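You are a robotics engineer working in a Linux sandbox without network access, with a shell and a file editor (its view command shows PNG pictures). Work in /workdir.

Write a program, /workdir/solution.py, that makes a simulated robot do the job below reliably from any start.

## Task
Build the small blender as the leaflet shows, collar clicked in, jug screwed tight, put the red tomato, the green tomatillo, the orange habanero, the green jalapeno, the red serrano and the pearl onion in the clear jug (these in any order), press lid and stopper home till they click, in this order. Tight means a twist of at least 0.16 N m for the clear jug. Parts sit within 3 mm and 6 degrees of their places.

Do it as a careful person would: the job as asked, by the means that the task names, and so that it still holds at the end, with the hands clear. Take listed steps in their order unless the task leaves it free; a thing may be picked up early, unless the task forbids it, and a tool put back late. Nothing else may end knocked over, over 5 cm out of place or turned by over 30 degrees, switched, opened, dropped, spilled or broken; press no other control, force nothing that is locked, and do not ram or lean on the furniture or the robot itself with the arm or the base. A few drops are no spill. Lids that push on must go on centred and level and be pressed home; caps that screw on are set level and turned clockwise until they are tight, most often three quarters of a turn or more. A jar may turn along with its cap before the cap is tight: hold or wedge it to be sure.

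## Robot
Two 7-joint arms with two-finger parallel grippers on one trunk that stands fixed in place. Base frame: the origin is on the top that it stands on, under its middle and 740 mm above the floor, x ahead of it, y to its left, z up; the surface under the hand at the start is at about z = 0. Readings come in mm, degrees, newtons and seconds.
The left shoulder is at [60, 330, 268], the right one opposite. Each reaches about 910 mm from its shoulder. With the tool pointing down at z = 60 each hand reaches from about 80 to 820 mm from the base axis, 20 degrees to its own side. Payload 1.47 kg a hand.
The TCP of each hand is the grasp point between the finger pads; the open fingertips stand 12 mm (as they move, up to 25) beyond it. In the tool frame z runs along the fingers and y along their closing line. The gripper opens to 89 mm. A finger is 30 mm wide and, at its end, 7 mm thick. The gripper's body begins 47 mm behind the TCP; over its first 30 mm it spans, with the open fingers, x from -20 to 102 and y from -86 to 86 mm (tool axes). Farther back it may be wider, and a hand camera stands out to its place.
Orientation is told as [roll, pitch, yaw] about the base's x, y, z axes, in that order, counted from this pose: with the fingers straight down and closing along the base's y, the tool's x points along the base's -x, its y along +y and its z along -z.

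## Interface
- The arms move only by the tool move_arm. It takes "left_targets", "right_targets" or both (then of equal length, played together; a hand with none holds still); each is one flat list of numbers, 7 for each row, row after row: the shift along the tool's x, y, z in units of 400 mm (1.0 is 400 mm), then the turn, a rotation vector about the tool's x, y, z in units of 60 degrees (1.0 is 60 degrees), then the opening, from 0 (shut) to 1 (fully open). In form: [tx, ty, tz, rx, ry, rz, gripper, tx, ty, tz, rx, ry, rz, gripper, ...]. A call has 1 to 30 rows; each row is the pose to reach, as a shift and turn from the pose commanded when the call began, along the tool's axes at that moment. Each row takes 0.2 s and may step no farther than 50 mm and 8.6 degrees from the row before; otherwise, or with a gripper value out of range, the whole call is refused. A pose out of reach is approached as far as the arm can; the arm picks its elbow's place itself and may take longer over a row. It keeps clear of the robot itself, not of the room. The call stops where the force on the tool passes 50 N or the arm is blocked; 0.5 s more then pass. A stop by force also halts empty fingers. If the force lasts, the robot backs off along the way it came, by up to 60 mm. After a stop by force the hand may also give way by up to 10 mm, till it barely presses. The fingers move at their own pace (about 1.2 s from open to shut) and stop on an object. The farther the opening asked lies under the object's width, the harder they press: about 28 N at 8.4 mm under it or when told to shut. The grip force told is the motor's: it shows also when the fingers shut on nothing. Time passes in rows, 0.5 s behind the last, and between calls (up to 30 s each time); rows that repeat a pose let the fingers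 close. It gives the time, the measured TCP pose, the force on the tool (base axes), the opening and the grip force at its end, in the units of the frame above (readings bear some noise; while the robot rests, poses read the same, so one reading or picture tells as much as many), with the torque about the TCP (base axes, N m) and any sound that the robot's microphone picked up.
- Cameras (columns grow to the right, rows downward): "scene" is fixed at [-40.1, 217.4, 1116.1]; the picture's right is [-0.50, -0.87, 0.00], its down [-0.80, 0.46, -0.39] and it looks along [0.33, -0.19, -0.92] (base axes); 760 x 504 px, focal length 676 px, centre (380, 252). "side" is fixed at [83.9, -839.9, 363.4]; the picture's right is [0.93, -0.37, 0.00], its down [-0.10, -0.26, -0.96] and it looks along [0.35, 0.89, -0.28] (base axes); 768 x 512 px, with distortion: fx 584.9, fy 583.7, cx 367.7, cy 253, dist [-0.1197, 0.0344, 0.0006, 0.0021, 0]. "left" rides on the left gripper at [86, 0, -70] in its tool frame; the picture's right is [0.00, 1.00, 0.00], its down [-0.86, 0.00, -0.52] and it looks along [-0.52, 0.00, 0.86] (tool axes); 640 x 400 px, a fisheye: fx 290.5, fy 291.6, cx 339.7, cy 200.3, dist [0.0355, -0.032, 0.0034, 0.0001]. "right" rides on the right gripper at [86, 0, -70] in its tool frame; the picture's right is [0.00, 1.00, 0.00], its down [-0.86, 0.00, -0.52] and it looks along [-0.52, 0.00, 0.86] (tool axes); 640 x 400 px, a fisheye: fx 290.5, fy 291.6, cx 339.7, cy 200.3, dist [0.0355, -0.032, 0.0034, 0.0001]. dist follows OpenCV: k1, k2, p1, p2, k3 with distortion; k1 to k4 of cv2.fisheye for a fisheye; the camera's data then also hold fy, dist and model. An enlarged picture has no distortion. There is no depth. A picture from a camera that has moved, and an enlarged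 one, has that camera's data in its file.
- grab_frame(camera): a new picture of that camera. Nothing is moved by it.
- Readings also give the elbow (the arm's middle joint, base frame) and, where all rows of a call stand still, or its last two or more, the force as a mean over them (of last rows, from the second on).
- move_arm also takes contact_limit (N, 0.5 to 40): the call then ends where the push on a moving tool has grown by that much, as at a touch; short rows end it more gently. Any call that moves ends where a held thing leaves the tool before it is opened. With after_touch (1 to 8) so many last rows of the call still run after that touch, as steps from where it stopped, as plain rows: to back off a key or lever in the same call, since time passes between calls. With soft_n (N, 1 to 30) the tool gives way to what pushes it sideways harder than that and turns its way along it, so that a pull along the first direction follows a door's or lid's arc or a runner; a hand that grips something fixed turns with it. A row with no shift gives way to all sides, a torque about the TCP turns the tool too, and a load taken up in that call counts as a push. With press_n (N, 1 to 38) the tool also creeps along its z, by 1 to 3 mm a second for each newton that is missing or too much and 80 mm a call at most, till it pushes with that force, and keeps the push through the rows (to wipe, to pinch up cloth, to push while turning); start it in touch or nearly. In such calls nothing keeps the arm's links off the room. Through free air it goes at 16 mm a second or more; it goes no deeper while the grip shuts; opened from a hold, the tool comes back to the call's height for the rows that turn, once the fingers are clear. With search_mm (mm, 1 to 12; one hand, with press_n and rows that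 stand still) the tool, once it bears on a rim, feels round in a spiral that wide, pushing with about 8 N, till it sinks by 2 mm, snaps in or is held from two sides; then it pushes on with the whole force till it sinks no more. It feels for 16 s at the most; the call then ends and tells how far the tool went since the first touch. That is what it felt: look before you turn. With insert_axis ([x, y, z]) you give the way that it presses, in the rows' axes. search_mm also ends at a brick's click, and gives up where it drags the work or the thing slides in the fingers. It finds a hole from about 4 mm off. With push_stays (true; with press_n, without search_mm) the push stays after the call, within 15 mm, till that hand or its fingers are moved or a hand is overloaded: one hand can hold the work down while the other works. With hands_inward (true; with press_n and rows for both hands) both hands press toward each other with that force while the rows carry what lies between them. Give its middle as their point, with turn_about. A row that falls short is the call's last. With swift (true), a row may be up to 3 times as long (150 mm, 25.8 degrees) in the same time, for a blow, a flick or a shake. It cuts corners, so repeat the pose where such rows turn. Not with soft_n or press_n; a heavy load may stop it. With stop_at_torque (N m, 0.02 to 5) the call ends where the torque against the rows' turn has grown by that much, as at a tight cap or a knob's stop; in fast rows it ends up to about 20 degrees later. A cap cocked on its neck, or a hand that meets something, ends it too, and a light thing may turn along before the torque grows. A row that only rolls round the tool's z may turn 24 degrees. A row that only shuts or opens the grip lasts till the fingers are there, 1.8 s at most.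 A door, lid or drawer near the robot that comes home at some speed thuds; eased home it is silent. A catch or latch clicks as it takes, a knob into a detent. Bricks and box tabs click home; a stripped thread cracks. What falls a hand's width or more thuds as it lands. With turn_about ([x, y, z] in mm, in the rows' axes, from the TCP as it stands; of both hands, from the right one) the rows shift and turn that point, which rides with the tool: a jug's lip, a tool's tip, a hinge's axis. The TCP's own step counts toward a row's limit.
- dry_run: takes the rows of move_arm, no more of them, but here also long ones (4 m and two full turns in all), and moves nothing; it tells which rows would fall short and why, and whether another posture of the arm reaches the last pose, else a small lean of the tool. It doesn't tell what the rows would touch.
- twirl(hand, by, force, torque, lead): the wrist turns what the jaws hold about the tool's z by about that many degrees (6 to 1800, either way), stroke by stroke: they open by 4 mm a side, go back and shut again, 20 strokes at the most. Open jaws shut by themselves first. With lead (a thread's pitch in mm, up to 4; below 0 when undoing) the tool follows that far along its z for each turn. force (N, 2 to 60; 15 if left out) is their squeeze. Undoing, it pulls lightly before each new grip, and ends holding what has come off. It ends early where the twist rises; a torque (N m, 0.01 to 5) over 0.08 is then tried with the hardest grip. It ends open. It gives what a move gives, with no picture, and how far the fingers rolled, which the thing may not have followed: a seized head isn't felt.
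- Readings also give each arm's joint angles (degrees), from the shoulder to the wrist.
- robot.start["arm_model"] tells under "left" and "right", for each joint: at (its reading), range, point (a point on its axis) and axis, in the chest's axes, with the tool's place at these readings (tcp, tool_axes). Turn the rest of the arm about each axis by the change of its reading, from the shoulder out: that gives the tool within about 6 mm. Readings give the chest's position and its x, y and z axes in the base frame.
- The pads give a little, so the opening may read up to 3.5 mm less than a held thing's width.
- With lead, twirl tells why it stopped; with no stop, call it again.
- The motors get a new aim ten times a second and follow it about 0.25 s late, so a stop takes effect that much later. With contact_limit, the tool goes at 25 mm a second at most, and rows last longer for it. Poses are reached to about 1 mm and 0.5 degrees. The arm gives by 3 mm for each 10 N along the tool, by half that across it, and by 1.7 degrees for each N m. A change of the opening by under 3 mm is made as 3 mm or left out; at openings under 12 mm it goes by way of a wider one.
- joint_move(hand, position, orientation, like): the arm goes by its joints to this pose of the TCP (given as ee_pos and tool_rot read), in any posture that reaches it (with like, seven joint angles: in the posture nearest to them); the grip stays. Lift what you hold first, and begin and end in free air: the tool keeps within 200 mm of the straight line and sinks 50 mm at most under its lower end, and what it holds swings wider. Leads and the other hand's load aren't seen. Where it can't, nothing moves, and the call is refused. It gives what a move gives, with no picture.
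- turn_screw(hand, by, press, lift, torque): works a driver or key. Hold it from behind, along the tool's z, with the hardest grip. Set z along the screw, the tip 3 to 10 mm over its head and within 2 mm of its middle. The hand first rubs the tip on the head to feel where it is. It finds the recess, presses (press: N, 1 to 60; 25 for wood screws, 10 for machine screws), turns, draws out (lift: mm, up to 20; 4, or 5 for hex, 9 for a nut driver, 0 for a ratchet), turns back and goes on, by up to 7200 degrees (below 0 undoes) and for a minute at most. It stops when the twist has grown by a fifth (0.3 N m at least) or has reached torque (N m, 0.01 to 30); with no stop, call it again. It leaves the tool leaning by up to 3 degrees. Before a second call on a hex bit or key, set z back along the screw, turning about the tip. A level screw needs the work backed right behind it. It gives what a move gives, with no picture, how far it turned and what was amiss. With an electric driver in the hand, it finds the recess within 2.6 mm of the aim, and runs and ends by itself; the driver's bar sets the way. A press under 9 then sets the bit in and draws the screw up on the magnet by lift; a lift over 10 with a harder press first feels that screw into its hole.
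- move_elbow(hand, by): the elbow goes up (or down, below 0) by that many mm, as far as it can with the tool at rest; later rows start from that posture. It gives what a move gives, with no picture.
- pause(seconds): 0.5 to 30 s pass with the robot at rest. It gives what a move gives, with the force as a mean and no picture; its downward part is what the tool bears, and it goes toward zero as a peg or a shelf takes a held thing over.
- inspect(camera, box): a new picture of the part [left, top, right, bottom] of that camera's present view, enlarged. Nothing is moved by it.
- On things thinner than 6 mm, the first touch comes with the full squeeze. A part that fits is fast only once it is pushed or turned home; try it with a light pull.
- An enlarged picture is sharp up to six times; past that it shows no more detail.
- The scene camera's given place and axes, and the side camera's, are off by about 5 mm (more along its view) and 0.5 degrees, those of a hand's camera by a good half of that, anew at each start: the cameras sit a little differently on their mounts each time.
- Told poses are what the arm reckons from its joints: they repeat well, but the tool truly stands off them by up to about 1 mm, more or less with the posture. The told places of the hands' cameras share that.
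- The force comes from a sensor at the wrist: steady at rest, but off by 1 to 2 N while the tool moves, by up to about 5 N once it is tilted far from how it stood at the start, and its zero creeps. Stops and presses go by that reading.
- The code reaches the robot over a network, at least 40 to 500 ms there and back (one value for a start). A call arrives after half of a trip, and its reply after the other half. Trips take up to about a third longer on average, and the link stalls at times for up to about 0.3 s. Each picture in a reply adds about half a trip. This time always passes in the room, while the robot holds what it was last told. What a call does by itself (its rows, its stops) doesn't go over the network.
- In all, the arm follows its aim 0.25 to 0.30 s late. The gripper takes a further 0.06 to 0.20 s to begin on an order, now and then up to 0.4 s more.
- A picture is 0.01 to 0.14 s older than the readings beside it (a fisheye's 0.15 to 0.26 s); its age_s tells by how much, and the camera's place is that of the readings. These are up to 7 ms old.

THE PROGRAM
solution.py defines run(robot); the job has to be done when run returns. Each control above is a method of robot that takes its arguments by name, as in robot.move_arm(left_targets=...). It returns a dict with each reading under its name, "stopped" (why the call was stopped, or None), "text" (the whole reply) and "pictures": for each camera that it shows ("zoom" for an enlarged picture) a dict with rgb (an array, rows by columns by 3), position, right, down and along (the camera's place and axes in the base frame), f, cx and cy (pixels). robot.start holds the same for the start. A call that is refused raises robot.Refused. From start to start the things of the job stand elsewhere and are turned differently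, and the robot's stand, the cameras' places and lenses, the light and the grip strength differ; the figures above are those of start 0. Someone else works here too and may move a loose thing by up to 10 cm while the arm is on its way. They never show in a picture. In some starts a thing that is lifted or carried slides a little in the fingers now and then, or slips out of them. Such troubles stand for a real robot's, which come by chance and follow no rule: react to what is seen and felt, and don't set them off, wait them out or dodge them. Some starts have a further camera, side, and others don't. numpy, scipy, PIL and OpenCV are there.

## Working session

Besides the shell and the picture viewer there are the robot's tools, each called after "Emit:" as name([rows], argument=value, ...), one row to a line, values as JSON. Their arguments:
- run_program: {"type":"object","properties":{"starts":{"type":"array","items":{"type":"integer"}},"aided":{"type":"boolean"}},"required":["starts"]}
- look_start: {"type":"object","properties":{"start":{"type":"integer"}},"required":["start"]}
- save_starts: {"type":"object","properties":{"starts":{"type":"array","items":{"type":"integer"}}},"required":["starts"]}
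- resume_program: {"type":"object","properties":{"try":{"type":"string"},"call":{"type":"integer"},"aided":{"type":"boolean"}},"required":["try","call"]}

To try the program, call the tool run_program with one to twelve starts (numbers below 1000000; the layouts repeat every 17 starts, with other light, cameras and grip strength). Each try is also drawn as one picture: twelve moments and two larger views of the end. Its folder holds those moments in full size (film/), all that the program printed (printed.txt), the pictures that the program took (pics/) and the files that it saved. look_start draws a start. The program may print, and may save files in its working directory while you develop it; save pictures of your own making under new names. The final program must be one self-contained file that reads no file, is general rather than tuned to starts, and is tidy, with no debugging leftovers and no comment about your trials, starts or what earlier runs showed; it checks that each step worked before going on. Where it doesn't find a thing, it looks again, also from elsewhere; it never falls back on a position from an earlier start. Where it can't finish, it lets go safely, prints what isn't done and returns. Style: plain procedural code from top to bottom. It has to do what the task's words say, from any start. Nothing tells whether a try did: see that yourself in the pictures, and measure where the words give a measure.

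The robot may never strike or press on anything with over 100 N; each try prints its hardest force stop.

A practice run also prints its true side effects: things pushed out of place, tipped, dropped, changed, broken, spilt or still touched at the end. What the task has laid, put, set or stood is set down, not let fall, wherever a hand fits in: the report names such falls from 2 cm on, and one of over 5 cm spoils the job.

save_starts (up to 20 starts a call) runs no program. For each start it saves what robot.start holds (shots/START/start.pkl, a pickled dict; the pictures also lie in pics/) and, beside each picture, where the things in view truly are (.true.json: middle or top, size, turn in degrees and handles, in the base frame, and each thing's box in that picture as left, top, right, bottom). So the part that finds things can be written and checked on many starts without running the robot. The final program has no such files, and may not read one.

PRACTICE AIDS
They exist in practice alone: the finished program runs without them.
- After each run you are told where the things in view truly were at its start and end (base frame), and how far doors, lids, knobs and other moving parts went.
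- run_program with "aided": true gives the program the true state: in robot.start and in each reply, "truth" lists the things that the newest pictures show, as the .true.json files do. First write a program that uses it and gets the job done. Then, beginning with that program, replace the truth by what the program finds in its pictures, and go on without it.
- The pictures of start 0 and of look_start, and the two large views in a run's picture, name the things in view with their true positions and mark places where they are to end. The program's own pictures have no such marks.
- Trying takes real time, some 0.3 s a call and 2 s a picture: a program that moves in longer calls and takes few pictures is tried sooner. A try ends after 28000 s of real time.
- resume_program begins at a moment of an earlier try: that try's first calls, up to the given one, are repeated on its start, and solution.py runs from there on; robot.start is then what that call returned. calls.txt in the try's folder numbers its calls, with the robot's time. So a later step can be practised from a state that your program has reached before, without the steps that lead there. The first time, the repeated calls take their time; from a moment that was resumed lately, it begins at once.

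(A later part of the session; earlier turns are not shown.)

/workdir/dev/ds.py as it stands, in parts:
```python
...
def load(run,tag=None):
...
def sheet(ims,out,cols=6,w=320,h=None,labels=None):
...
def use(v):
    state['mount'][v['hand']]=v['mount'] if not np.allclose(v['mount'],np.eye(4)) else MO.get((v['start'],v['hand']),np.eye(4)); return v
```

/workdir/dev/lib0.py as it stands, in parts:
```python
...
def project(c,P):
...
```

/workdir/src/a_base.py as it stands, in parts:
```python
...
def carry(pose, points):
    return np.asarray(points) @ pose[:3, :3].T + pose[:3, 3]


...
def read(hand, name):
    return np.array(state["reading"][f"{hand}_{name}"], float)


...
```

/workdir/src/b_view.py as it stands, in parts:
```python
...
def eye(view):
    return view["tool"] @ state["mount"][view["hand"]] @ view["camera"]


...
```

```bash
cd /workdir; grep -v "measure blender\|reaches" runs/037_start4/log.txt | cut -c1-150 | awk '!/touch left: True short.*jug/ || ++n%6==1' | head -90
```

```text
   301   measure gasket: #1 sup 0.77 err [ 1.27 -1.89 -0.34] tilt 11.0/12
   301 sight_gasket right: z 104.9 tilt 11.0 TRUE gasket [324.0, 82.0, 107.0] yaw -122.0 tilt 12 z [99.0, 115.0]
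   307   start_on : right total 0.3 {} z-axis [ 0. -0. -1.] x-axis [0.8 0.6 0. ]
   320   touch right: True short [-0.14  0.16  3.44] F [-0.5 -0.2  1. ] 
   328 coax_gasket : TRUE gasket [324.0, 81.0, 107.0] yaw -122.0 tilt 12 z [98.0, 115.0]
   332   measure gasket: #2 sup 0.75 err [ 1.53 -1.55 -0.42] tilt 11.2/12
   332 sight_gasket right: z 104.8 tilt 11.2 TRUE gasket [324.0, 81.0, 107.0] yaw -122.0 tilt 12 z [98.0, 115.0]
   336   start_on : right total 0.3 {} z-axis [ 0. -0. -1.] x-axis [0.81 0.58 0.  ]
   349   touch right: True short [ 0.04 -0.05  3.34] F [-0.2 -0.4  0.9] 
   358 coax_gasket : TRUE gasket [325.0, 81.0, 107.0] yaw -122.0 tilt 12 z [98.0, 115.0]
   361   measure gasket: #3 sup 0.71 err [ 1.59 -1.6  -0.69] tilt 12.0/12
   361 sight_gasket right: z 104.6 tilt 12.0 TRUE gasket [325.0, 81.0, 107.0] yaw -122.0 tilt 12 z [98.0, 115.0]
   366   start_on : right total 0.3 {} z-axis [ 0. -0. -1.] x-axis [0.75 0.66 0.  ]
   379   touch right: True short [0.3  0.31 3.54] F [-0.7 -0.2  1. ] 
   388 coax_gasket : TRUE gasket [325.0, 81.0, 107.0] yaw -122.0 tilt 12 z [98.0, 115.0]
   395           measure jug: #4 sup 0.61 ctr-err [ 2.04  0.38 -0.78] yaw -0 tilt 84.7/85
   401       start_on : left total 1.2 {} z-axis [-0.61  0.61 -0.51] x-axis [0.58 0.78 0.24]
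   405         measure jug: #5 sup 0.66 ctr-err [ 1.4  -0.54 -0.27] yaw -1 tilt 84.5/85
   418         touch left: False short [-0.01  0.19  0.39] F [ 0.7  0.  -0.5] 
   423       take jug left: True w=9.2 f=28.2 TRUE jug [430.0, 442.0, 167.0] yaw 0.0 tilt 83 z [78.0, 256.0]
   428       start_on : left total 0.1 {'yaw': 315} z-axis [-0.46  0.54 -0.71] x-axis [ 0.35 -0.62 -0.7 ]
   434         measure jug: #8 sup 0.52 ctr-err [ 0.79 -1.52 -0.21] yaw -2 tilt 1.3/1
   434     bring jug left: True
   440       touch left: True short [0.15 0.56 9.05] F [ 0.7  0.4 -0.2] TRUE jug [339.0, 65.0, 187.0] yaw -43.0 tilt 0 z [112.0, 262.0]
   485       touch left: True short [0.8  0.04 9.25] F [ 0.5  0.6 -0.4] TRUE jug [341.0, 64.0, 187.0] yaw -43.0 tilt 0 z [112.0, 262.0]
   535       touch left: True short [ 0.15 -0.04  9.15] F [ 0.9 -0.2  0.4] TRUE jug [338.0, 64.0, 187.0] yaw -43.0 tilt 0 z [112.0, 262.0]
   585       touch left: True short [-0.58  0.29  9.45] F [ 0.4 -0.1  0.3] TRUE jug [341.0, 66.0, 187.0] yaw -43.0 tilt 0 z [112.0, 262.0]
   626       touch left: True short [-0.05  0.56  9.85] F [ 0.7  0.3 -1.9] TRUE jug [336.0, 65.0, 187.0] yaw -43.0 tilt 0 z [112.0, 262.0]
   675       touch left: True short [0.12 0.03 9.15] F [ 0.8  0.3 -0.2] TRUE jug [341.0, 63.0, 187.0] yaw -44.0 tilt 0 z [112.0, 261.0]
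   710       touch left: True short [0.58 0.22 9.25] F [ 0.9  0.3 -0.1] TRUE jug [339.0, 68.0, 187.0] yaw -43.0 tilt 0 z [112.0, 262.0]
   757       touch left: True short [-0.49 -0.03  9.55] F [ 0.7  0.  -2.6] TRUE jug [336.0, 62.0, 187.0] yaw -43.0 tilt 0 z [112.0, 262.0]
   809       touch left: True short [ 0.27 -0.11  9.15] F [ 0.6  0.3 -1. ] TRUE jug [343.0, 63.0, 187.0] yaw -43.0 tilt 0 z [112.0, 262.0]
   809     lower jug left: False
   824     find_blender : right
   833       start_on : left total 0.1 {'yaw': 315} z-axis [-0.44  0.56 -0.7 ] x-axis [ 0.35 -0.62 -0.71]
   840         measure jug: #13 sup 0.61 ctr-err [ 1.8  -0.8  -0.32] yaw -1 tilt 0.1/0
   840     bring jug left: True
   853         orbit left: -19.5 twist 0.017 F [1.86 1.62 0.32] z 253.8 TRUE jug [334.0, 61.0, 184.0] yaw -64.0 tilt 0 z [109.0, 258.0] m -179.0
   856         orbit left: -20.2 twist 0.103 F [1.1  1.29 0.63] z 253.3 TRUE jug [326.0, 59.0, 183.0] yaw -84.0 tilt 0 z [108.0, 258.0] m -179.0
   858         orbit left: -19.4 twist 0.108 F [ 2.1   1.71 -0.88] z 253.1 TRUE jug [319.0, 59.0, 183.0] yaw -104.0 tilt 0 z [108.0, 258.0] m -179.0
   860       catch_thread left: True
   860     lower jug left: True
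   863   put_in jug: TRUE jug [319.0, 59.0, 183.0] yaw -104.0 tilt 0 z [108.0, 258.0]
   872       start_on : left total 0.5 {'pinch': (40, 90)} z-axis [ 0.08 -0.04 -1.  ] x-axis [-0.42 -0.91 -0.  ]
   883       touch left: False short [ 0.03 -0.21  0.4 ] F [ 0.7  0.2 -1.3] 
      [move_arm t=887.8 stop=stopped in row 3 (left hand): the torque grew by the amount asked; the commanded pose is now the mea reach=False heard=No
   888         orbit left: -5.7 twist 0.014 F [-0.8  0.1 -0.8] z 255.5 TRUE jug [316.0, 60.0, 183.0] yaw -110.0 tilt 0 z [108.0, 258.0] m -179.0
      [move_arm t=889.3 stop=stopped in row 3 (left hand): the torque grew by the amount asked; the commanded pose is now the mea reach=False heard=No
   889         orbit left: -8.6 twist -0.007 F [ 0.6  0.4 -0.7] z 255.3 TRUE jug [313.0, 61.0, 183.0] yaw -119.0 tilt 0 z [108.0, 257.0] m -179.0
      [move_arm t=890.7 stop=stopped in row 3 (left hand): the torque grew by the amount asked; the commanded pose is now the mea reach=False heard=No
   891         orbit left: -5.4 twist 0.051 F [0.6 0.4 0.1] z 255.3 TRUE jug [311.0, 62.0, 183.0] yaw -125.0 tilt 0 z [108.0, 257.0] m -179.0
      [move_arm t=892.3 stop=stopped in row 4 (left hand): the torque grew by the amount asked; the commanded pose is now the mea reach=False heard=No
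   892         orbit left: -10.0 twist 0.045 F [ 0.9  0.  -0.4] z 254.9 TRUE jug [309.0, 65.0, 182.0] yaw -135.0 tilt 0 z [108.0, 257.0] m -179.0
      [move_arm t=893.7 stop=stopped in row 3 (left hand): the torque grew by the amount asked; the commanded pose is now the mea reach=False heard=No
   894         orbit left: -6.5 twist 0.008 F [ 0.3 -0.3 -0.8] z 255.1 TRUE jug [307.0, 67.0, 182.0] yaw -141.0 tilt 0 z [108.0, 257.0] m -179.0
   897         orbit left: -19.9 twist -0.002 F [-0.66  0.44  2.46] z 254.7 TRUE jug [303.0, 73.0, 182.0] yaw -161.0 tilt 0 z [107.0, 257.0] m -179.0
   899         orbit left: -20.0 twist 0.005 F [-1.78 -0.73  2.2 ] z 254.5 TRUE jug [302.0, 81.0, 182.0] yaw 179.0 tilt 0 z [107.0, 256.0] m -179.0
   902         orbit left: -19.7 twist 0.060 F [ 0.49 -1.03  1.52] z 253.9 TRUE jug [303.0, 88.0, 181.0] yaw 159.0 tilt 0 z [107.0, 256.0] m -179.0
   904         orbit left: -20.5 twist 0.015 F [ 0.42 -0.26  2.41] z 253.7 TRUE jug [307.0, 95.0, 181.0] yaw 139.0 tilt 0 z [106.0, 256.0] m -179.0
      [move_arm t=906.7 stop=stopped in row 6 (left hand): the torque grew by the amount asked; the commanded pose is now the mea reach=False heard=No
   907         orbit left: -19.7 twist 0.031 F [ 1.3 -0.1  0. ] z 253.3 TRUE jug [313.0, 100.0, 181.0] yaw 119.0 tilt 0 z [106.0, 255.0] m -179.0
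   907       stroke left: -0.012
   920       start_on : right total 0.5 {'pinch': (100, -90)} z-axis [-0.02 -0.09 -1.  ] x-axis [ 0.98 -0.18 -0.  ]
   934       touch right: False short [0.05 0.08 0.77] F [ 0.5  0.6 -0.2] 
      [move_arm t=938.8 stop=stopped in row 6 (right hand): the torque grew by the amount asked; the commanded pose is now the me reach=False heard=No
   939         orbit right: -18.2 twist -0.032 F [1.3 1.2 0.3] z 253.2 TRUE jug [320.0, 102.0, 180.0] yaw 101.0 tilt 0 z [106.0, 255.0] m -179.0
      [move_arm t=940.6 stop=stopped in row 4 (right hand): the torque grew by the amount asked; the commanded pose is now the me reach=False heard=No
   941         orbit right: -12.2 twist -0.055 F [1.1 1.5 0.8] z 252.8 TRUE jug [324.0, 103.0, 180.0] yaw 89.0 tilt 0 z [105.0, 255.0] m -179.0
      [move_arm t=942.2 stop=stopped in row 3 (right hand): the torque grew by the amount asked; the commanded pose is now the me reach=False heard=No
   942         orbit right: -9.2 twist -0.055 F [1.  1.5 0.6] z 252.7 TRUE jug [328.0, 102.0, 180.0] yaw 80.0 tilt 0 z [105.0, 255.0] m -179.0
      [move_arm t=943.9 stop=stopped in row 3 (right hand): the torque grew by the amount asked; the commanded pose is now the me reach=False heard=No
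   944         orbit right: -9.0 twist -0.070 F [0.7 1.3 0.3] z 252.6 TRUE jug [331.0, 101.0, 180.0] yaw 71.0 tilt 0 z [105.0, 255.0] m -179.0
      [move_arm t=945.7 stop=stopped in row 4 (right hand): the torque grew by the amount asked; the commanded pose is now the me reach=False heard=No
   946         orbit right: -10.0 twist -0.054 F [0.9 0.4 0.8] z 252.4 TRUE jug [335.0, 100.0, 180.0] yaw 61.0 tilt 0 z [105.0, 254.0] m -179.0
      [move_arm t=947.1 stop=stopped in row 3 (right hand): the torque grew by the amount asked; the commanded pose is now the me reach=False heard=No
   947         orbit right: -5.3 twist -0.062 F [0.7 0.6 0.7] z 252.5 TRUE jug [336.0, 99.0, 180.0] yaw 56.0 tilt 0 z [105.0, 254.0] m -179.0
      [move_arm t=948.4 stop=stopped in row 3 (right hand): the torque grew by the amount asked; the commanded pose is now the me reach=False heard=No
   948         orbit right: -5.9 twist -0.177 F [1.1 0.9 0.4] z 252.1 TRUE jug [338.0, 97.0, 180.0] yaw 50.0 tilt 0 z [105.0, 254.0] m -179.0
      [move_arm t=949.6 stop=stopped in row 3 (right hand): the torque grew by the amount asked; the commanded pose is now the me reach=False heard=No
   950         orbit right: -2.5 twist -0.111 F [ 0.6  0.1 -0.2] z 252.2 TRUE jug [339.0, 97.0, 179.0] yaw 47.0 tilt 0 z [105.0, 254.0] m -179.0
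      [move_arm t=950.8 stop=stopped in row 2 (right hand): the torque grew by the amount asked; the commanded pose is now the me reach=False heard=No
   951         orbit right: -0.5 twist -0.050 F [0.2 0.6 0. ] z 252.2 TRUE jug [339.0, 97.0, 179.0] yaw 47.0 tilt 0 z [105.0, 254.0] m -179.0
      [move_arm t=952.1 stop=stopped in row 3 (right hand): the torque grew by the amount asked; the commanded pose is now the me reach=False heard=No
   952         orbit right: -2.9 twist -0.141 F [ 0.5  0.9 -0.1] z 252.1 TRUE jug [340.0, 96.0, 179.0] yaw 44.0 tilt 0 z [105.0, 254.0] m -179.0
      [move_arm t=953.3 stop=stopped in row 3 (right hand): the torque grew by the amount asked; the commanded pose is now the me reach=False heard=No
   953         orbit right: -3.4 twist -0.112 F [0.  0.6 0.4] z 252.2 TRUE jug [341.0, 95.0, 179.0] yaw 40.0 tilt 0 z [105.0, 254.0] m -179.0
      [move_arm t=954.5 stop=stopped in row 2 (right hand): the torque grew by the amount asked; the commanded pose is now the me reach=False heard=No
   954         orbit right: -0.7 twist -0.227 F [0.3 1.  0.5] z 252.2 TRUE jug [341.0, 95.0, 179.0] yaw 39.0 tilt 0 z [105.0, 254.0] m -179.0
      [move_arm t=955.5 stop=stopped in row 2 (right hand): the torque grew by the amount asked; the commanded pose is now the me reach=False heard=No
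   956         orbit right: -1.0 twist -0.305 F [0.4 1.4 0.1] z 252.0 TRUE jug [341.0, 94.0, 179.0] yaw 38.0 tilt 0 z [105.0, 254.0] m -179.0
```

```bash
cd /workdir && awk '$1+0>956' runs/037_start4/log.txt | grep -v "reaches\|^ *\[move_arm.*torque grew" | sed 's/TRUE //; s/  */ /g' | awk '!/orbit/ || ++n%4==1' | grep -v "measure blender" | cut -c1-135 | grep -v "start_on\|bring\|lower\|put_in" | head -80; grep "heard=[^N]" runs/037_start4/log.txt | cut -c1-140;  grep "measure blender" runs/037_start4/log.txt | awk '$1+0>860' | awk '{print $4,$6}' | uniq | tr '\n' ' '
```

```text
 957 orbit right: -0.7 twist -0.125 F [-0.1 1.6 0. ] z 252.2 jug [341.0, 95.0, 179.0] yaw 38.0 tilt 0 z [105.0, 254.0] m -178.0
 961 orbit right: -0.9 twist -0.165 F [ 0.4 2. -0.1] z 252.2 jug [341.0, 94.0, 179.0] yaw 35.0 tilt 0 z [104.0, 254.0] m -178.0
 966 orbit right: -0.9 twist -0.117 F [-0.4 2.5 0.2] z 251.9 jug [341.0, 94.0, 179.0] yaw 31.0 tilt 0 z [104.0, 254.0] m 180.0
 968 stroke right: -0.219
 992 touch left: False short [ 0.11 -0.57 0.5 ] F [ 0.6 0.3 -0.8] 
 998 orbit left: -1.0 twist -0.017 F [ 0.3 -0.8 -0.7] z 251.6 jug [340.0, 94.0, 179.0] yaw 28.0 tilt 0 z [104.0, 254.0] m 177.0
 1002 orbit left: -0.4 twist 0.025 F [ 0.1 0. -0.6] z 251.3 jug [340.0, 93.0, 179.0] yaw 27.0 tilt 0 z [104.0, 254.0] m 176.0
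 1006 orbit left: -0.6 twist -0.166 F [-1.6 -0.6 -0.3] z 251.4 jug [339.0, 91.0, 179.0] yaw 25.0 tilt 0 z [104.0, 254.0] m 173.0
 1010 orbit left: -0.5 twist -0.125 F [-1.8 -0.3 0. ] z 251.3 jug [338.0, 90.0, 179.0] yaw 23.0 tilt 0 z [104.0, 254.0] m 171.0
 1015 orbit left: -0.6 twist -0.095 F [-1.2 -0.7 0. ] z 251.2 jug [337.0, 88.0, 179.0] yaw 21.0 tilt 0 z [104.0, 254.0] m 168.0
 1019 orbit left: -0.7 twist -0.102 F [-2.1 -0.8 -0.2] z 251.3 jug [336.0, 87.0, 179.0] yaw 18.0 tilt 0 z [104.0, 254.0] m 167.0
 1021 stroke left: -0.189
 1042 touch left: False short [ 0.59 -0.17 0. ] F [ 1.2 0.5 -0.9] 
 1047 orbit left: -0.3 twist 0.293 F [ 1.1 -1. -1. ] z 251.1 jug [336.0, 85.0, 179.0] yaw 15.0 tilt 0 z [104.0, 254.0] m 164.0
 1052 orbit left: -1.2 twist 0.337 F [ 2.1 -0.4 -0.4] z 251.2 jug [335.0, 83.0, 179.0] yaw 12.0 tilt 0 z [104.0, 254.0] m 162.0
 1052 stroke left: 0.268
 1059 screw_tight : jug [335.0, 83.0, 179.0] yaw 13.0 tilt 0 z [105.0, 254.0]TRUE gasket [315.0, 78.0, 102.0] yaw -142.0 tilt 0 z [100.
 1059 screw_tight : done jug [335.0, 83.0, 179.0] yaw 13.0 tilt 0 z [105.0, 254.0]
 1059 fit_jug : done jug [335.0, 83.0, 179.0] yaw 13.0 tilt 0 z [105.0, 254.0]
 1064 sight tomato right: #22 True err [0. 2. 0.] tilt 0.0/4
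 1072 sight tomato right: #23 True err [0. 2. 0.] tilt 0.0/4
 1083 touch right: True short [ 0.1 0.5 13.55] F [0.4 0.5 1.1] 
 1099 take tomato right: True w=38.8 f=5.5 tomato [477.0, -368.0, 151.0] yaw -17.0 tilt 4 z [131.0, 171.0]
 1116 touch right: False short [-0.35 -0.61 -0.9 ] F [ 0.2 0.4 -0.1] tomato [315.0, 80.0, 209.0] yaw 58.0 tilt 4 z [188.0, 229.0]
 1124 add_vegetable tomato: done tomato [324.0, 73.0, 139.0] yaw 56.0 tilt 27 z [114.0, 165.0]
 1128 sight tomatillo right: #26 True err [-1. 1. 0.5] tilt 0.0/4
 1136 sight tomatillo right: #27 True err [-1. 1. 0.5] tilt 0.0/4
 1149 touch right: True short [-0.3 -0.1 13.84] F [0.2 0.6 0.3] 
 1166 take tomatillo right: True w=33.6 f=4.3 tomatillo [438.0, -308.0, 149.0] yaw -18.0 tilt 4 z [131.0, 166.0]
 1183 touch right: False short [ 0.2 -0.31 -1.3 ] F [0.3 0.6 0.1] tomatillo [316.0, 80.0, 207.0] yaw 42.0 tilt 5 z [190.0, 225.0]
 1190 add_vegetable tomatillo: done tomatillo [297.0, 93.0, 147.0] yaw 50.0 tilt 93 z [127.0, 168.0]
 1193 sight onion right: #30 True err [ 1. -1. -0.5] tilt 0.0/0
 1201 sight onion right: #31 True err [ 4.33 2.33 -0.5 ] tilt 0.0/0
 1214 touch right: True short [ 0.67 0.17 14.2 ] F [0.5 0.8 0.4] 
 1226 take onion right: True w=33.6 f=3.5 onion [379.0, -347.0, 149.0] yaw -57.0 tilt 0 z [133.0, 164.0]
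 1243 touch right: False short [-0.31 0.25 -1.1 ] F [ 0.4 0.8 -0.3] onion [312.0, 76.0, 208.0] yaw 3.0 tilt 0 z [192.0, 223.0]
 1250 add_vegetable onion: done onion [293.0, 60.0, 157.0] yaw -5.0 tilt 58 z [130.0, 183.0]
 1255 sight habanero right: #34 True err [2. 1.33 0. ] tilt 0.0/7
 1263 sight habanero right: #35 True err [-1.33 1.33 0. ] tilt 0.0/7
 1275 touch right: True short [-0.27 0.27 14.19] F [0. 0.9 0.7] 
 1292 take habanero right: True w=26.8 f=5.4 habanero [418.0, -408.0, 148.0] yaw -17.0 tilt 7 z [131.0, 165.0]
 1308 touch right: False short [ 0.17 0.14 -0.8 ] F [ 0.5 0.6 -0.7] habanero [316.0, 82.0, 209.0] yaw 58.0 tilt 7 z [192.0, 226.0]
 1315 add_vegetable habanero: done habanero [326.0, 100.0, 159.0] yaw -133.0 tilt 94 z [142.0, 176.0]
 1320 sight jalapeno right: #38 True err [ 0. -1. 2.] tilt 0.0/28 yaw -1
 1328 sight jalapeno right: #39 True err [ 0. -4. 2.] tilt 0.0/28 yaw 9
 1338 touch right: True short [-0.4 -0.1 14.94] F [ 0.6 0.9 -0.1] 
 1355 take jalapeno right: True w=18.8 f=6.0 jalapeno [354.0, -453.0, 142.0] yaw 46.0 tilt 28 z [126.0, 159.0]
 1372 touch right: False short [-0.37 0.18 -0.9 ] F [ 0. 0.6 -0.3] jalapeno [316.0, 82.0, 206.0] yaw 56.0 tilt 28 z [190.0, 223.0]
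 1380 add_vegetable jalapeno: done jalapeno [316.0, 81.0, 177.0] yaw 53.0 tilt 20 z [164.0, 190.0]
 1383 sight serrano right: #42 True err [1. 0. 2.] tilt 0.0/64 yaw -2
 1392 sight serrano right: #43 True err [1. 0. 2.] tilt 0.0/64 yaw -2
 1405 touch right: True short [-0.1 0.3 15.4] F [0.7 0.6 0.6] 
 1421 take serrano right: True w=14.4 f=4.2 serrano [311.0, -393.0, 141.0] yaw 20.0 tilt 64 z [127.0, 155.0]
 1439 touch right: False short [-0.98 0.46 0. ] F [ 0.6 0.9 -0.1] serrano [313.0, 79.0, 205.0] yaw 60.0 tilt 64 z [191.0, 220.0]
 1446 add_vegetable serrano: done serrano [285.0, 91.0, 168.0] yaw 71.0 tilt 75 z [151.0, 185.0]
 1450 measure lid: #46 sup 0.90 err [0.84 0.47 1.43] tilt 0.9/0
 1458 measure lid: #47 sup 0.89 err [ 0.55 -0.4 0.05] tilt 0.2/0
 1466 touch right: False short [0.56 0.01 0.5 ] F [ 0.4 0.7 -0.1] 
 1471 take lid right: True w=43.6 f=27.0 lid [347.0, -236.0, 147.0] yaw 123.0 tilt 0 z [133.0, 161.0]
 1482 measure lid: #50 sup 0.89 err [ 0.38 0.25 -0.07] tilt 0.6/0
 1487 touch right: True short [-0.15 0.02 6.23] F [ 0.1 -0.2 0.9] lid [314.0, 79.0, 261.0] yaw 153.0 tilt 0 z [247.0, 275.0]
 1502 touch right: True short [0.04 0.24 2.84] F [-0.3 0.8 0.8] 
 1513 press_home lid right: lid [314.0, 78.0, 260.0] yaw 154.0 tilt 0 z [246.0, 274.0]
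 1513 fit_lid : done lid [314.0, 78.0, 260.0] yaw 154.0 tilt 0 z [246.0, 274.0]
 1517 measure stopper: #51 sup 0.82 err [ 0.06 0.41 -0.2 ] tilt 0.2/0
 1530 measure stopper: #52 sup 0.84 err [-1.12 -0.11 0.16] tilt 0.5/0
 1540 touch left: False short [ 0.03 0.35 -0.21] F [ 0.5 -0.2 -0.5] 
 1546 take stopper left: True w=37.2 f=28.2 stopper [248.0, -324.0, 146.0] yaw 123.0 tilt 0 z [134.0, 158.0]
 1557 measure stopper: #55 sup 0.72 err [-0.78 -0.66 0.31] tilt 1.1/1
 1567 touch left: True short [ 0.15 -0.18 5.62] F [ 0.1 -0.4 0.5] stopper [314.0, 78.0, 277.0] yaw 153.0 tilt 0 z [265.0, 289.0]
 1578 touch left: True short [ 0.18 -0.35 1.52] F [ 0.8 -0.5 -0.4] 
 1590 press_home stopper left: stopper [314.0, 78.0, 276.0] yaw 152.0 tilt 0 z [264.0, 288.0]
 1590 fit_stopper : done stopper [314.0, 78.0, 276.0] yaw 152.0 tilt 0 z [264.0, 288.0]
      [move_arm t=1507.7 stop=None reach=False heard=snap]
      [move_arm t=1584.7 stop=None reach=False heard=snap]
#14 0.73 #15 0.71 #16 0.84 #16 0.85 #17 0.86 #18 0.75 #18 0.53 #19 0.68 #20 0.37 #20 0.66 #21 0.66 #24 0.77 #24 0.51 #25 0.77 #28 0.76 #28 0.48 #29 0.79 #32 0.74 #32 0.48 #33 0.78 #36 0.76 #37 0.78 #40 0.74 #40 0.49 #41 0.80 #44 0.75 #44 0.49 #45 0.79 #48 0.76 #49 0.68 #53 0.70 #54 0.70 
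```

View /workdir/runs/037_start4/film.png

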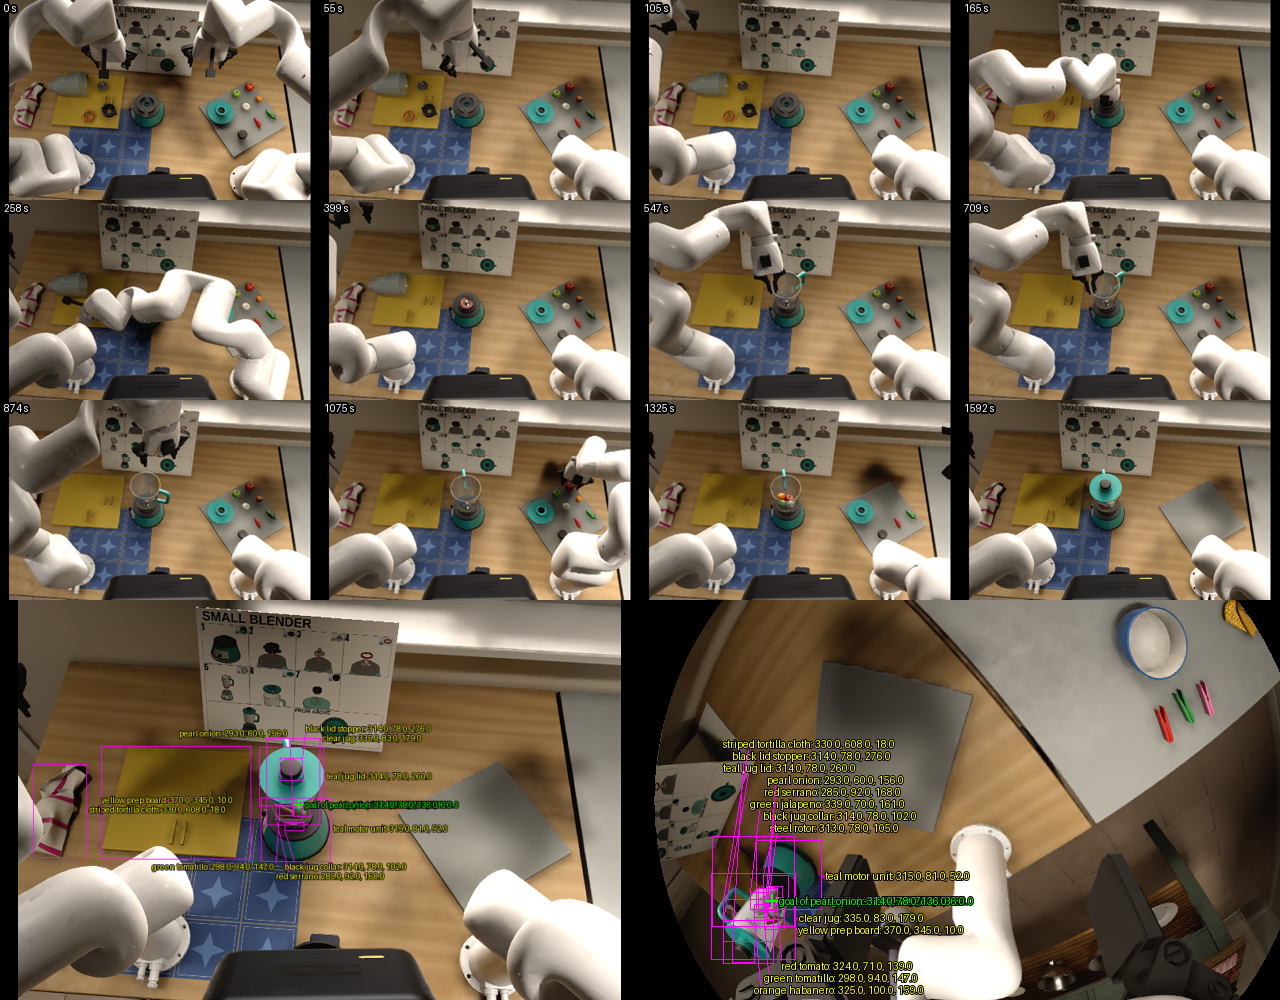

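```bash
cd /workdir && cat > dev/t15.py <<'E'
exec(open('/workdir/dev/ds.py').read())
V=load('/workdir/runs/037_start4')
print([(v['no'],v['tag'][:14]) for v in V[:12]])
V=[V[0],V[2],V[9]]+[v for v in load('/workdir/runs/036_start9') if v['no'] in(30,)]+[v for v in load('/workdir/runs/036_start6') if v['no'] in(30,41)]
ims=[]
for v in V:
    use(v); M=v['things']['motor']; c=project(v,carry(M,[0,0,108])); s=v['f']/np.linalg.norm(carry(M,[0,0,108])-eye(v)[:3,3])*36
    x,y=c.astype(int); s=int(s)
    im=(255*(v['rgb']/255.)**0.55)[max(0,y-s):y+s,max(0,x-s):x+s]
    ims.append(cv2.resize(im,(600,600),interpolation=cv2.INTER_CUBIC)); print(v['raw']['gasket']['centre'],v['raw']['gasket']['tilt'],v['raw']['rotor']['centre'],v['raw']['rotor']['tilt'],v['raw']['rotor']['foot_top_z'],v['raw']['collar']['centre'],eye(v)[:3,3]-carry(M,[0,0,108]))
sheet(ims,'m1.png',3,600,600,[f"{v['start']} {v['no']}" for v in V])
E
python3 dev/t15.py
```

```text
[(1, 'sight_blender '), (2, 'sight_blender '), (3, 'sight_blender '), (4, 'sight jug left'), (5, 'sight_closely '), (6, 'sight_blender '), (7, 'sight_blender '), (8, 'sight_load lef'), (9, 'sight_blender '), (10, 'sight_blender '), (11, 'sight_blender '), (12, 'sight_blender ')]
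[324.0, 82.0, 107.0] 12 [323.0, 81.0, 105.0] 0 [86.0, 123.0] [324.0, 80.0, 102.0] [ 38.39  63.62 140.27]
[325.0, 81.0, 107.0] 12 [323.0, 81.0, 105.0] 0 [86.0, 123.0] [324.0, 80.0, 102.0] [ 38.86  63.23 138.78]
[325.0, 81.0, 105.0] 9 [323.0, 81.0, 105.0] 0 [86.0, 123.0] [324.0, 80.0, 102.0] [ 24.54  40.77 150.54]
[304.0, -229.0, 107.0] 12 [306.0, -228.0, 105.0] 0 [86.0, 123.0] [305.0, -229.0, 102.0] [ 27.86 -67.29 142.63]
[393.0, -194.0, 103.0] 5 [392.0, -195.0, 105.0] 0 [86.0, 123.0] [393.0, -196.0, 102.0] [ 72.07  29.53 146.27]
[393.0, -194.0, 103.0] 5 [392.0, -195.0, 105.0] 0 [86.0, 123.0] [393.0, -196.0, 102.0] [ 46.06  19.05 157.  ]
```

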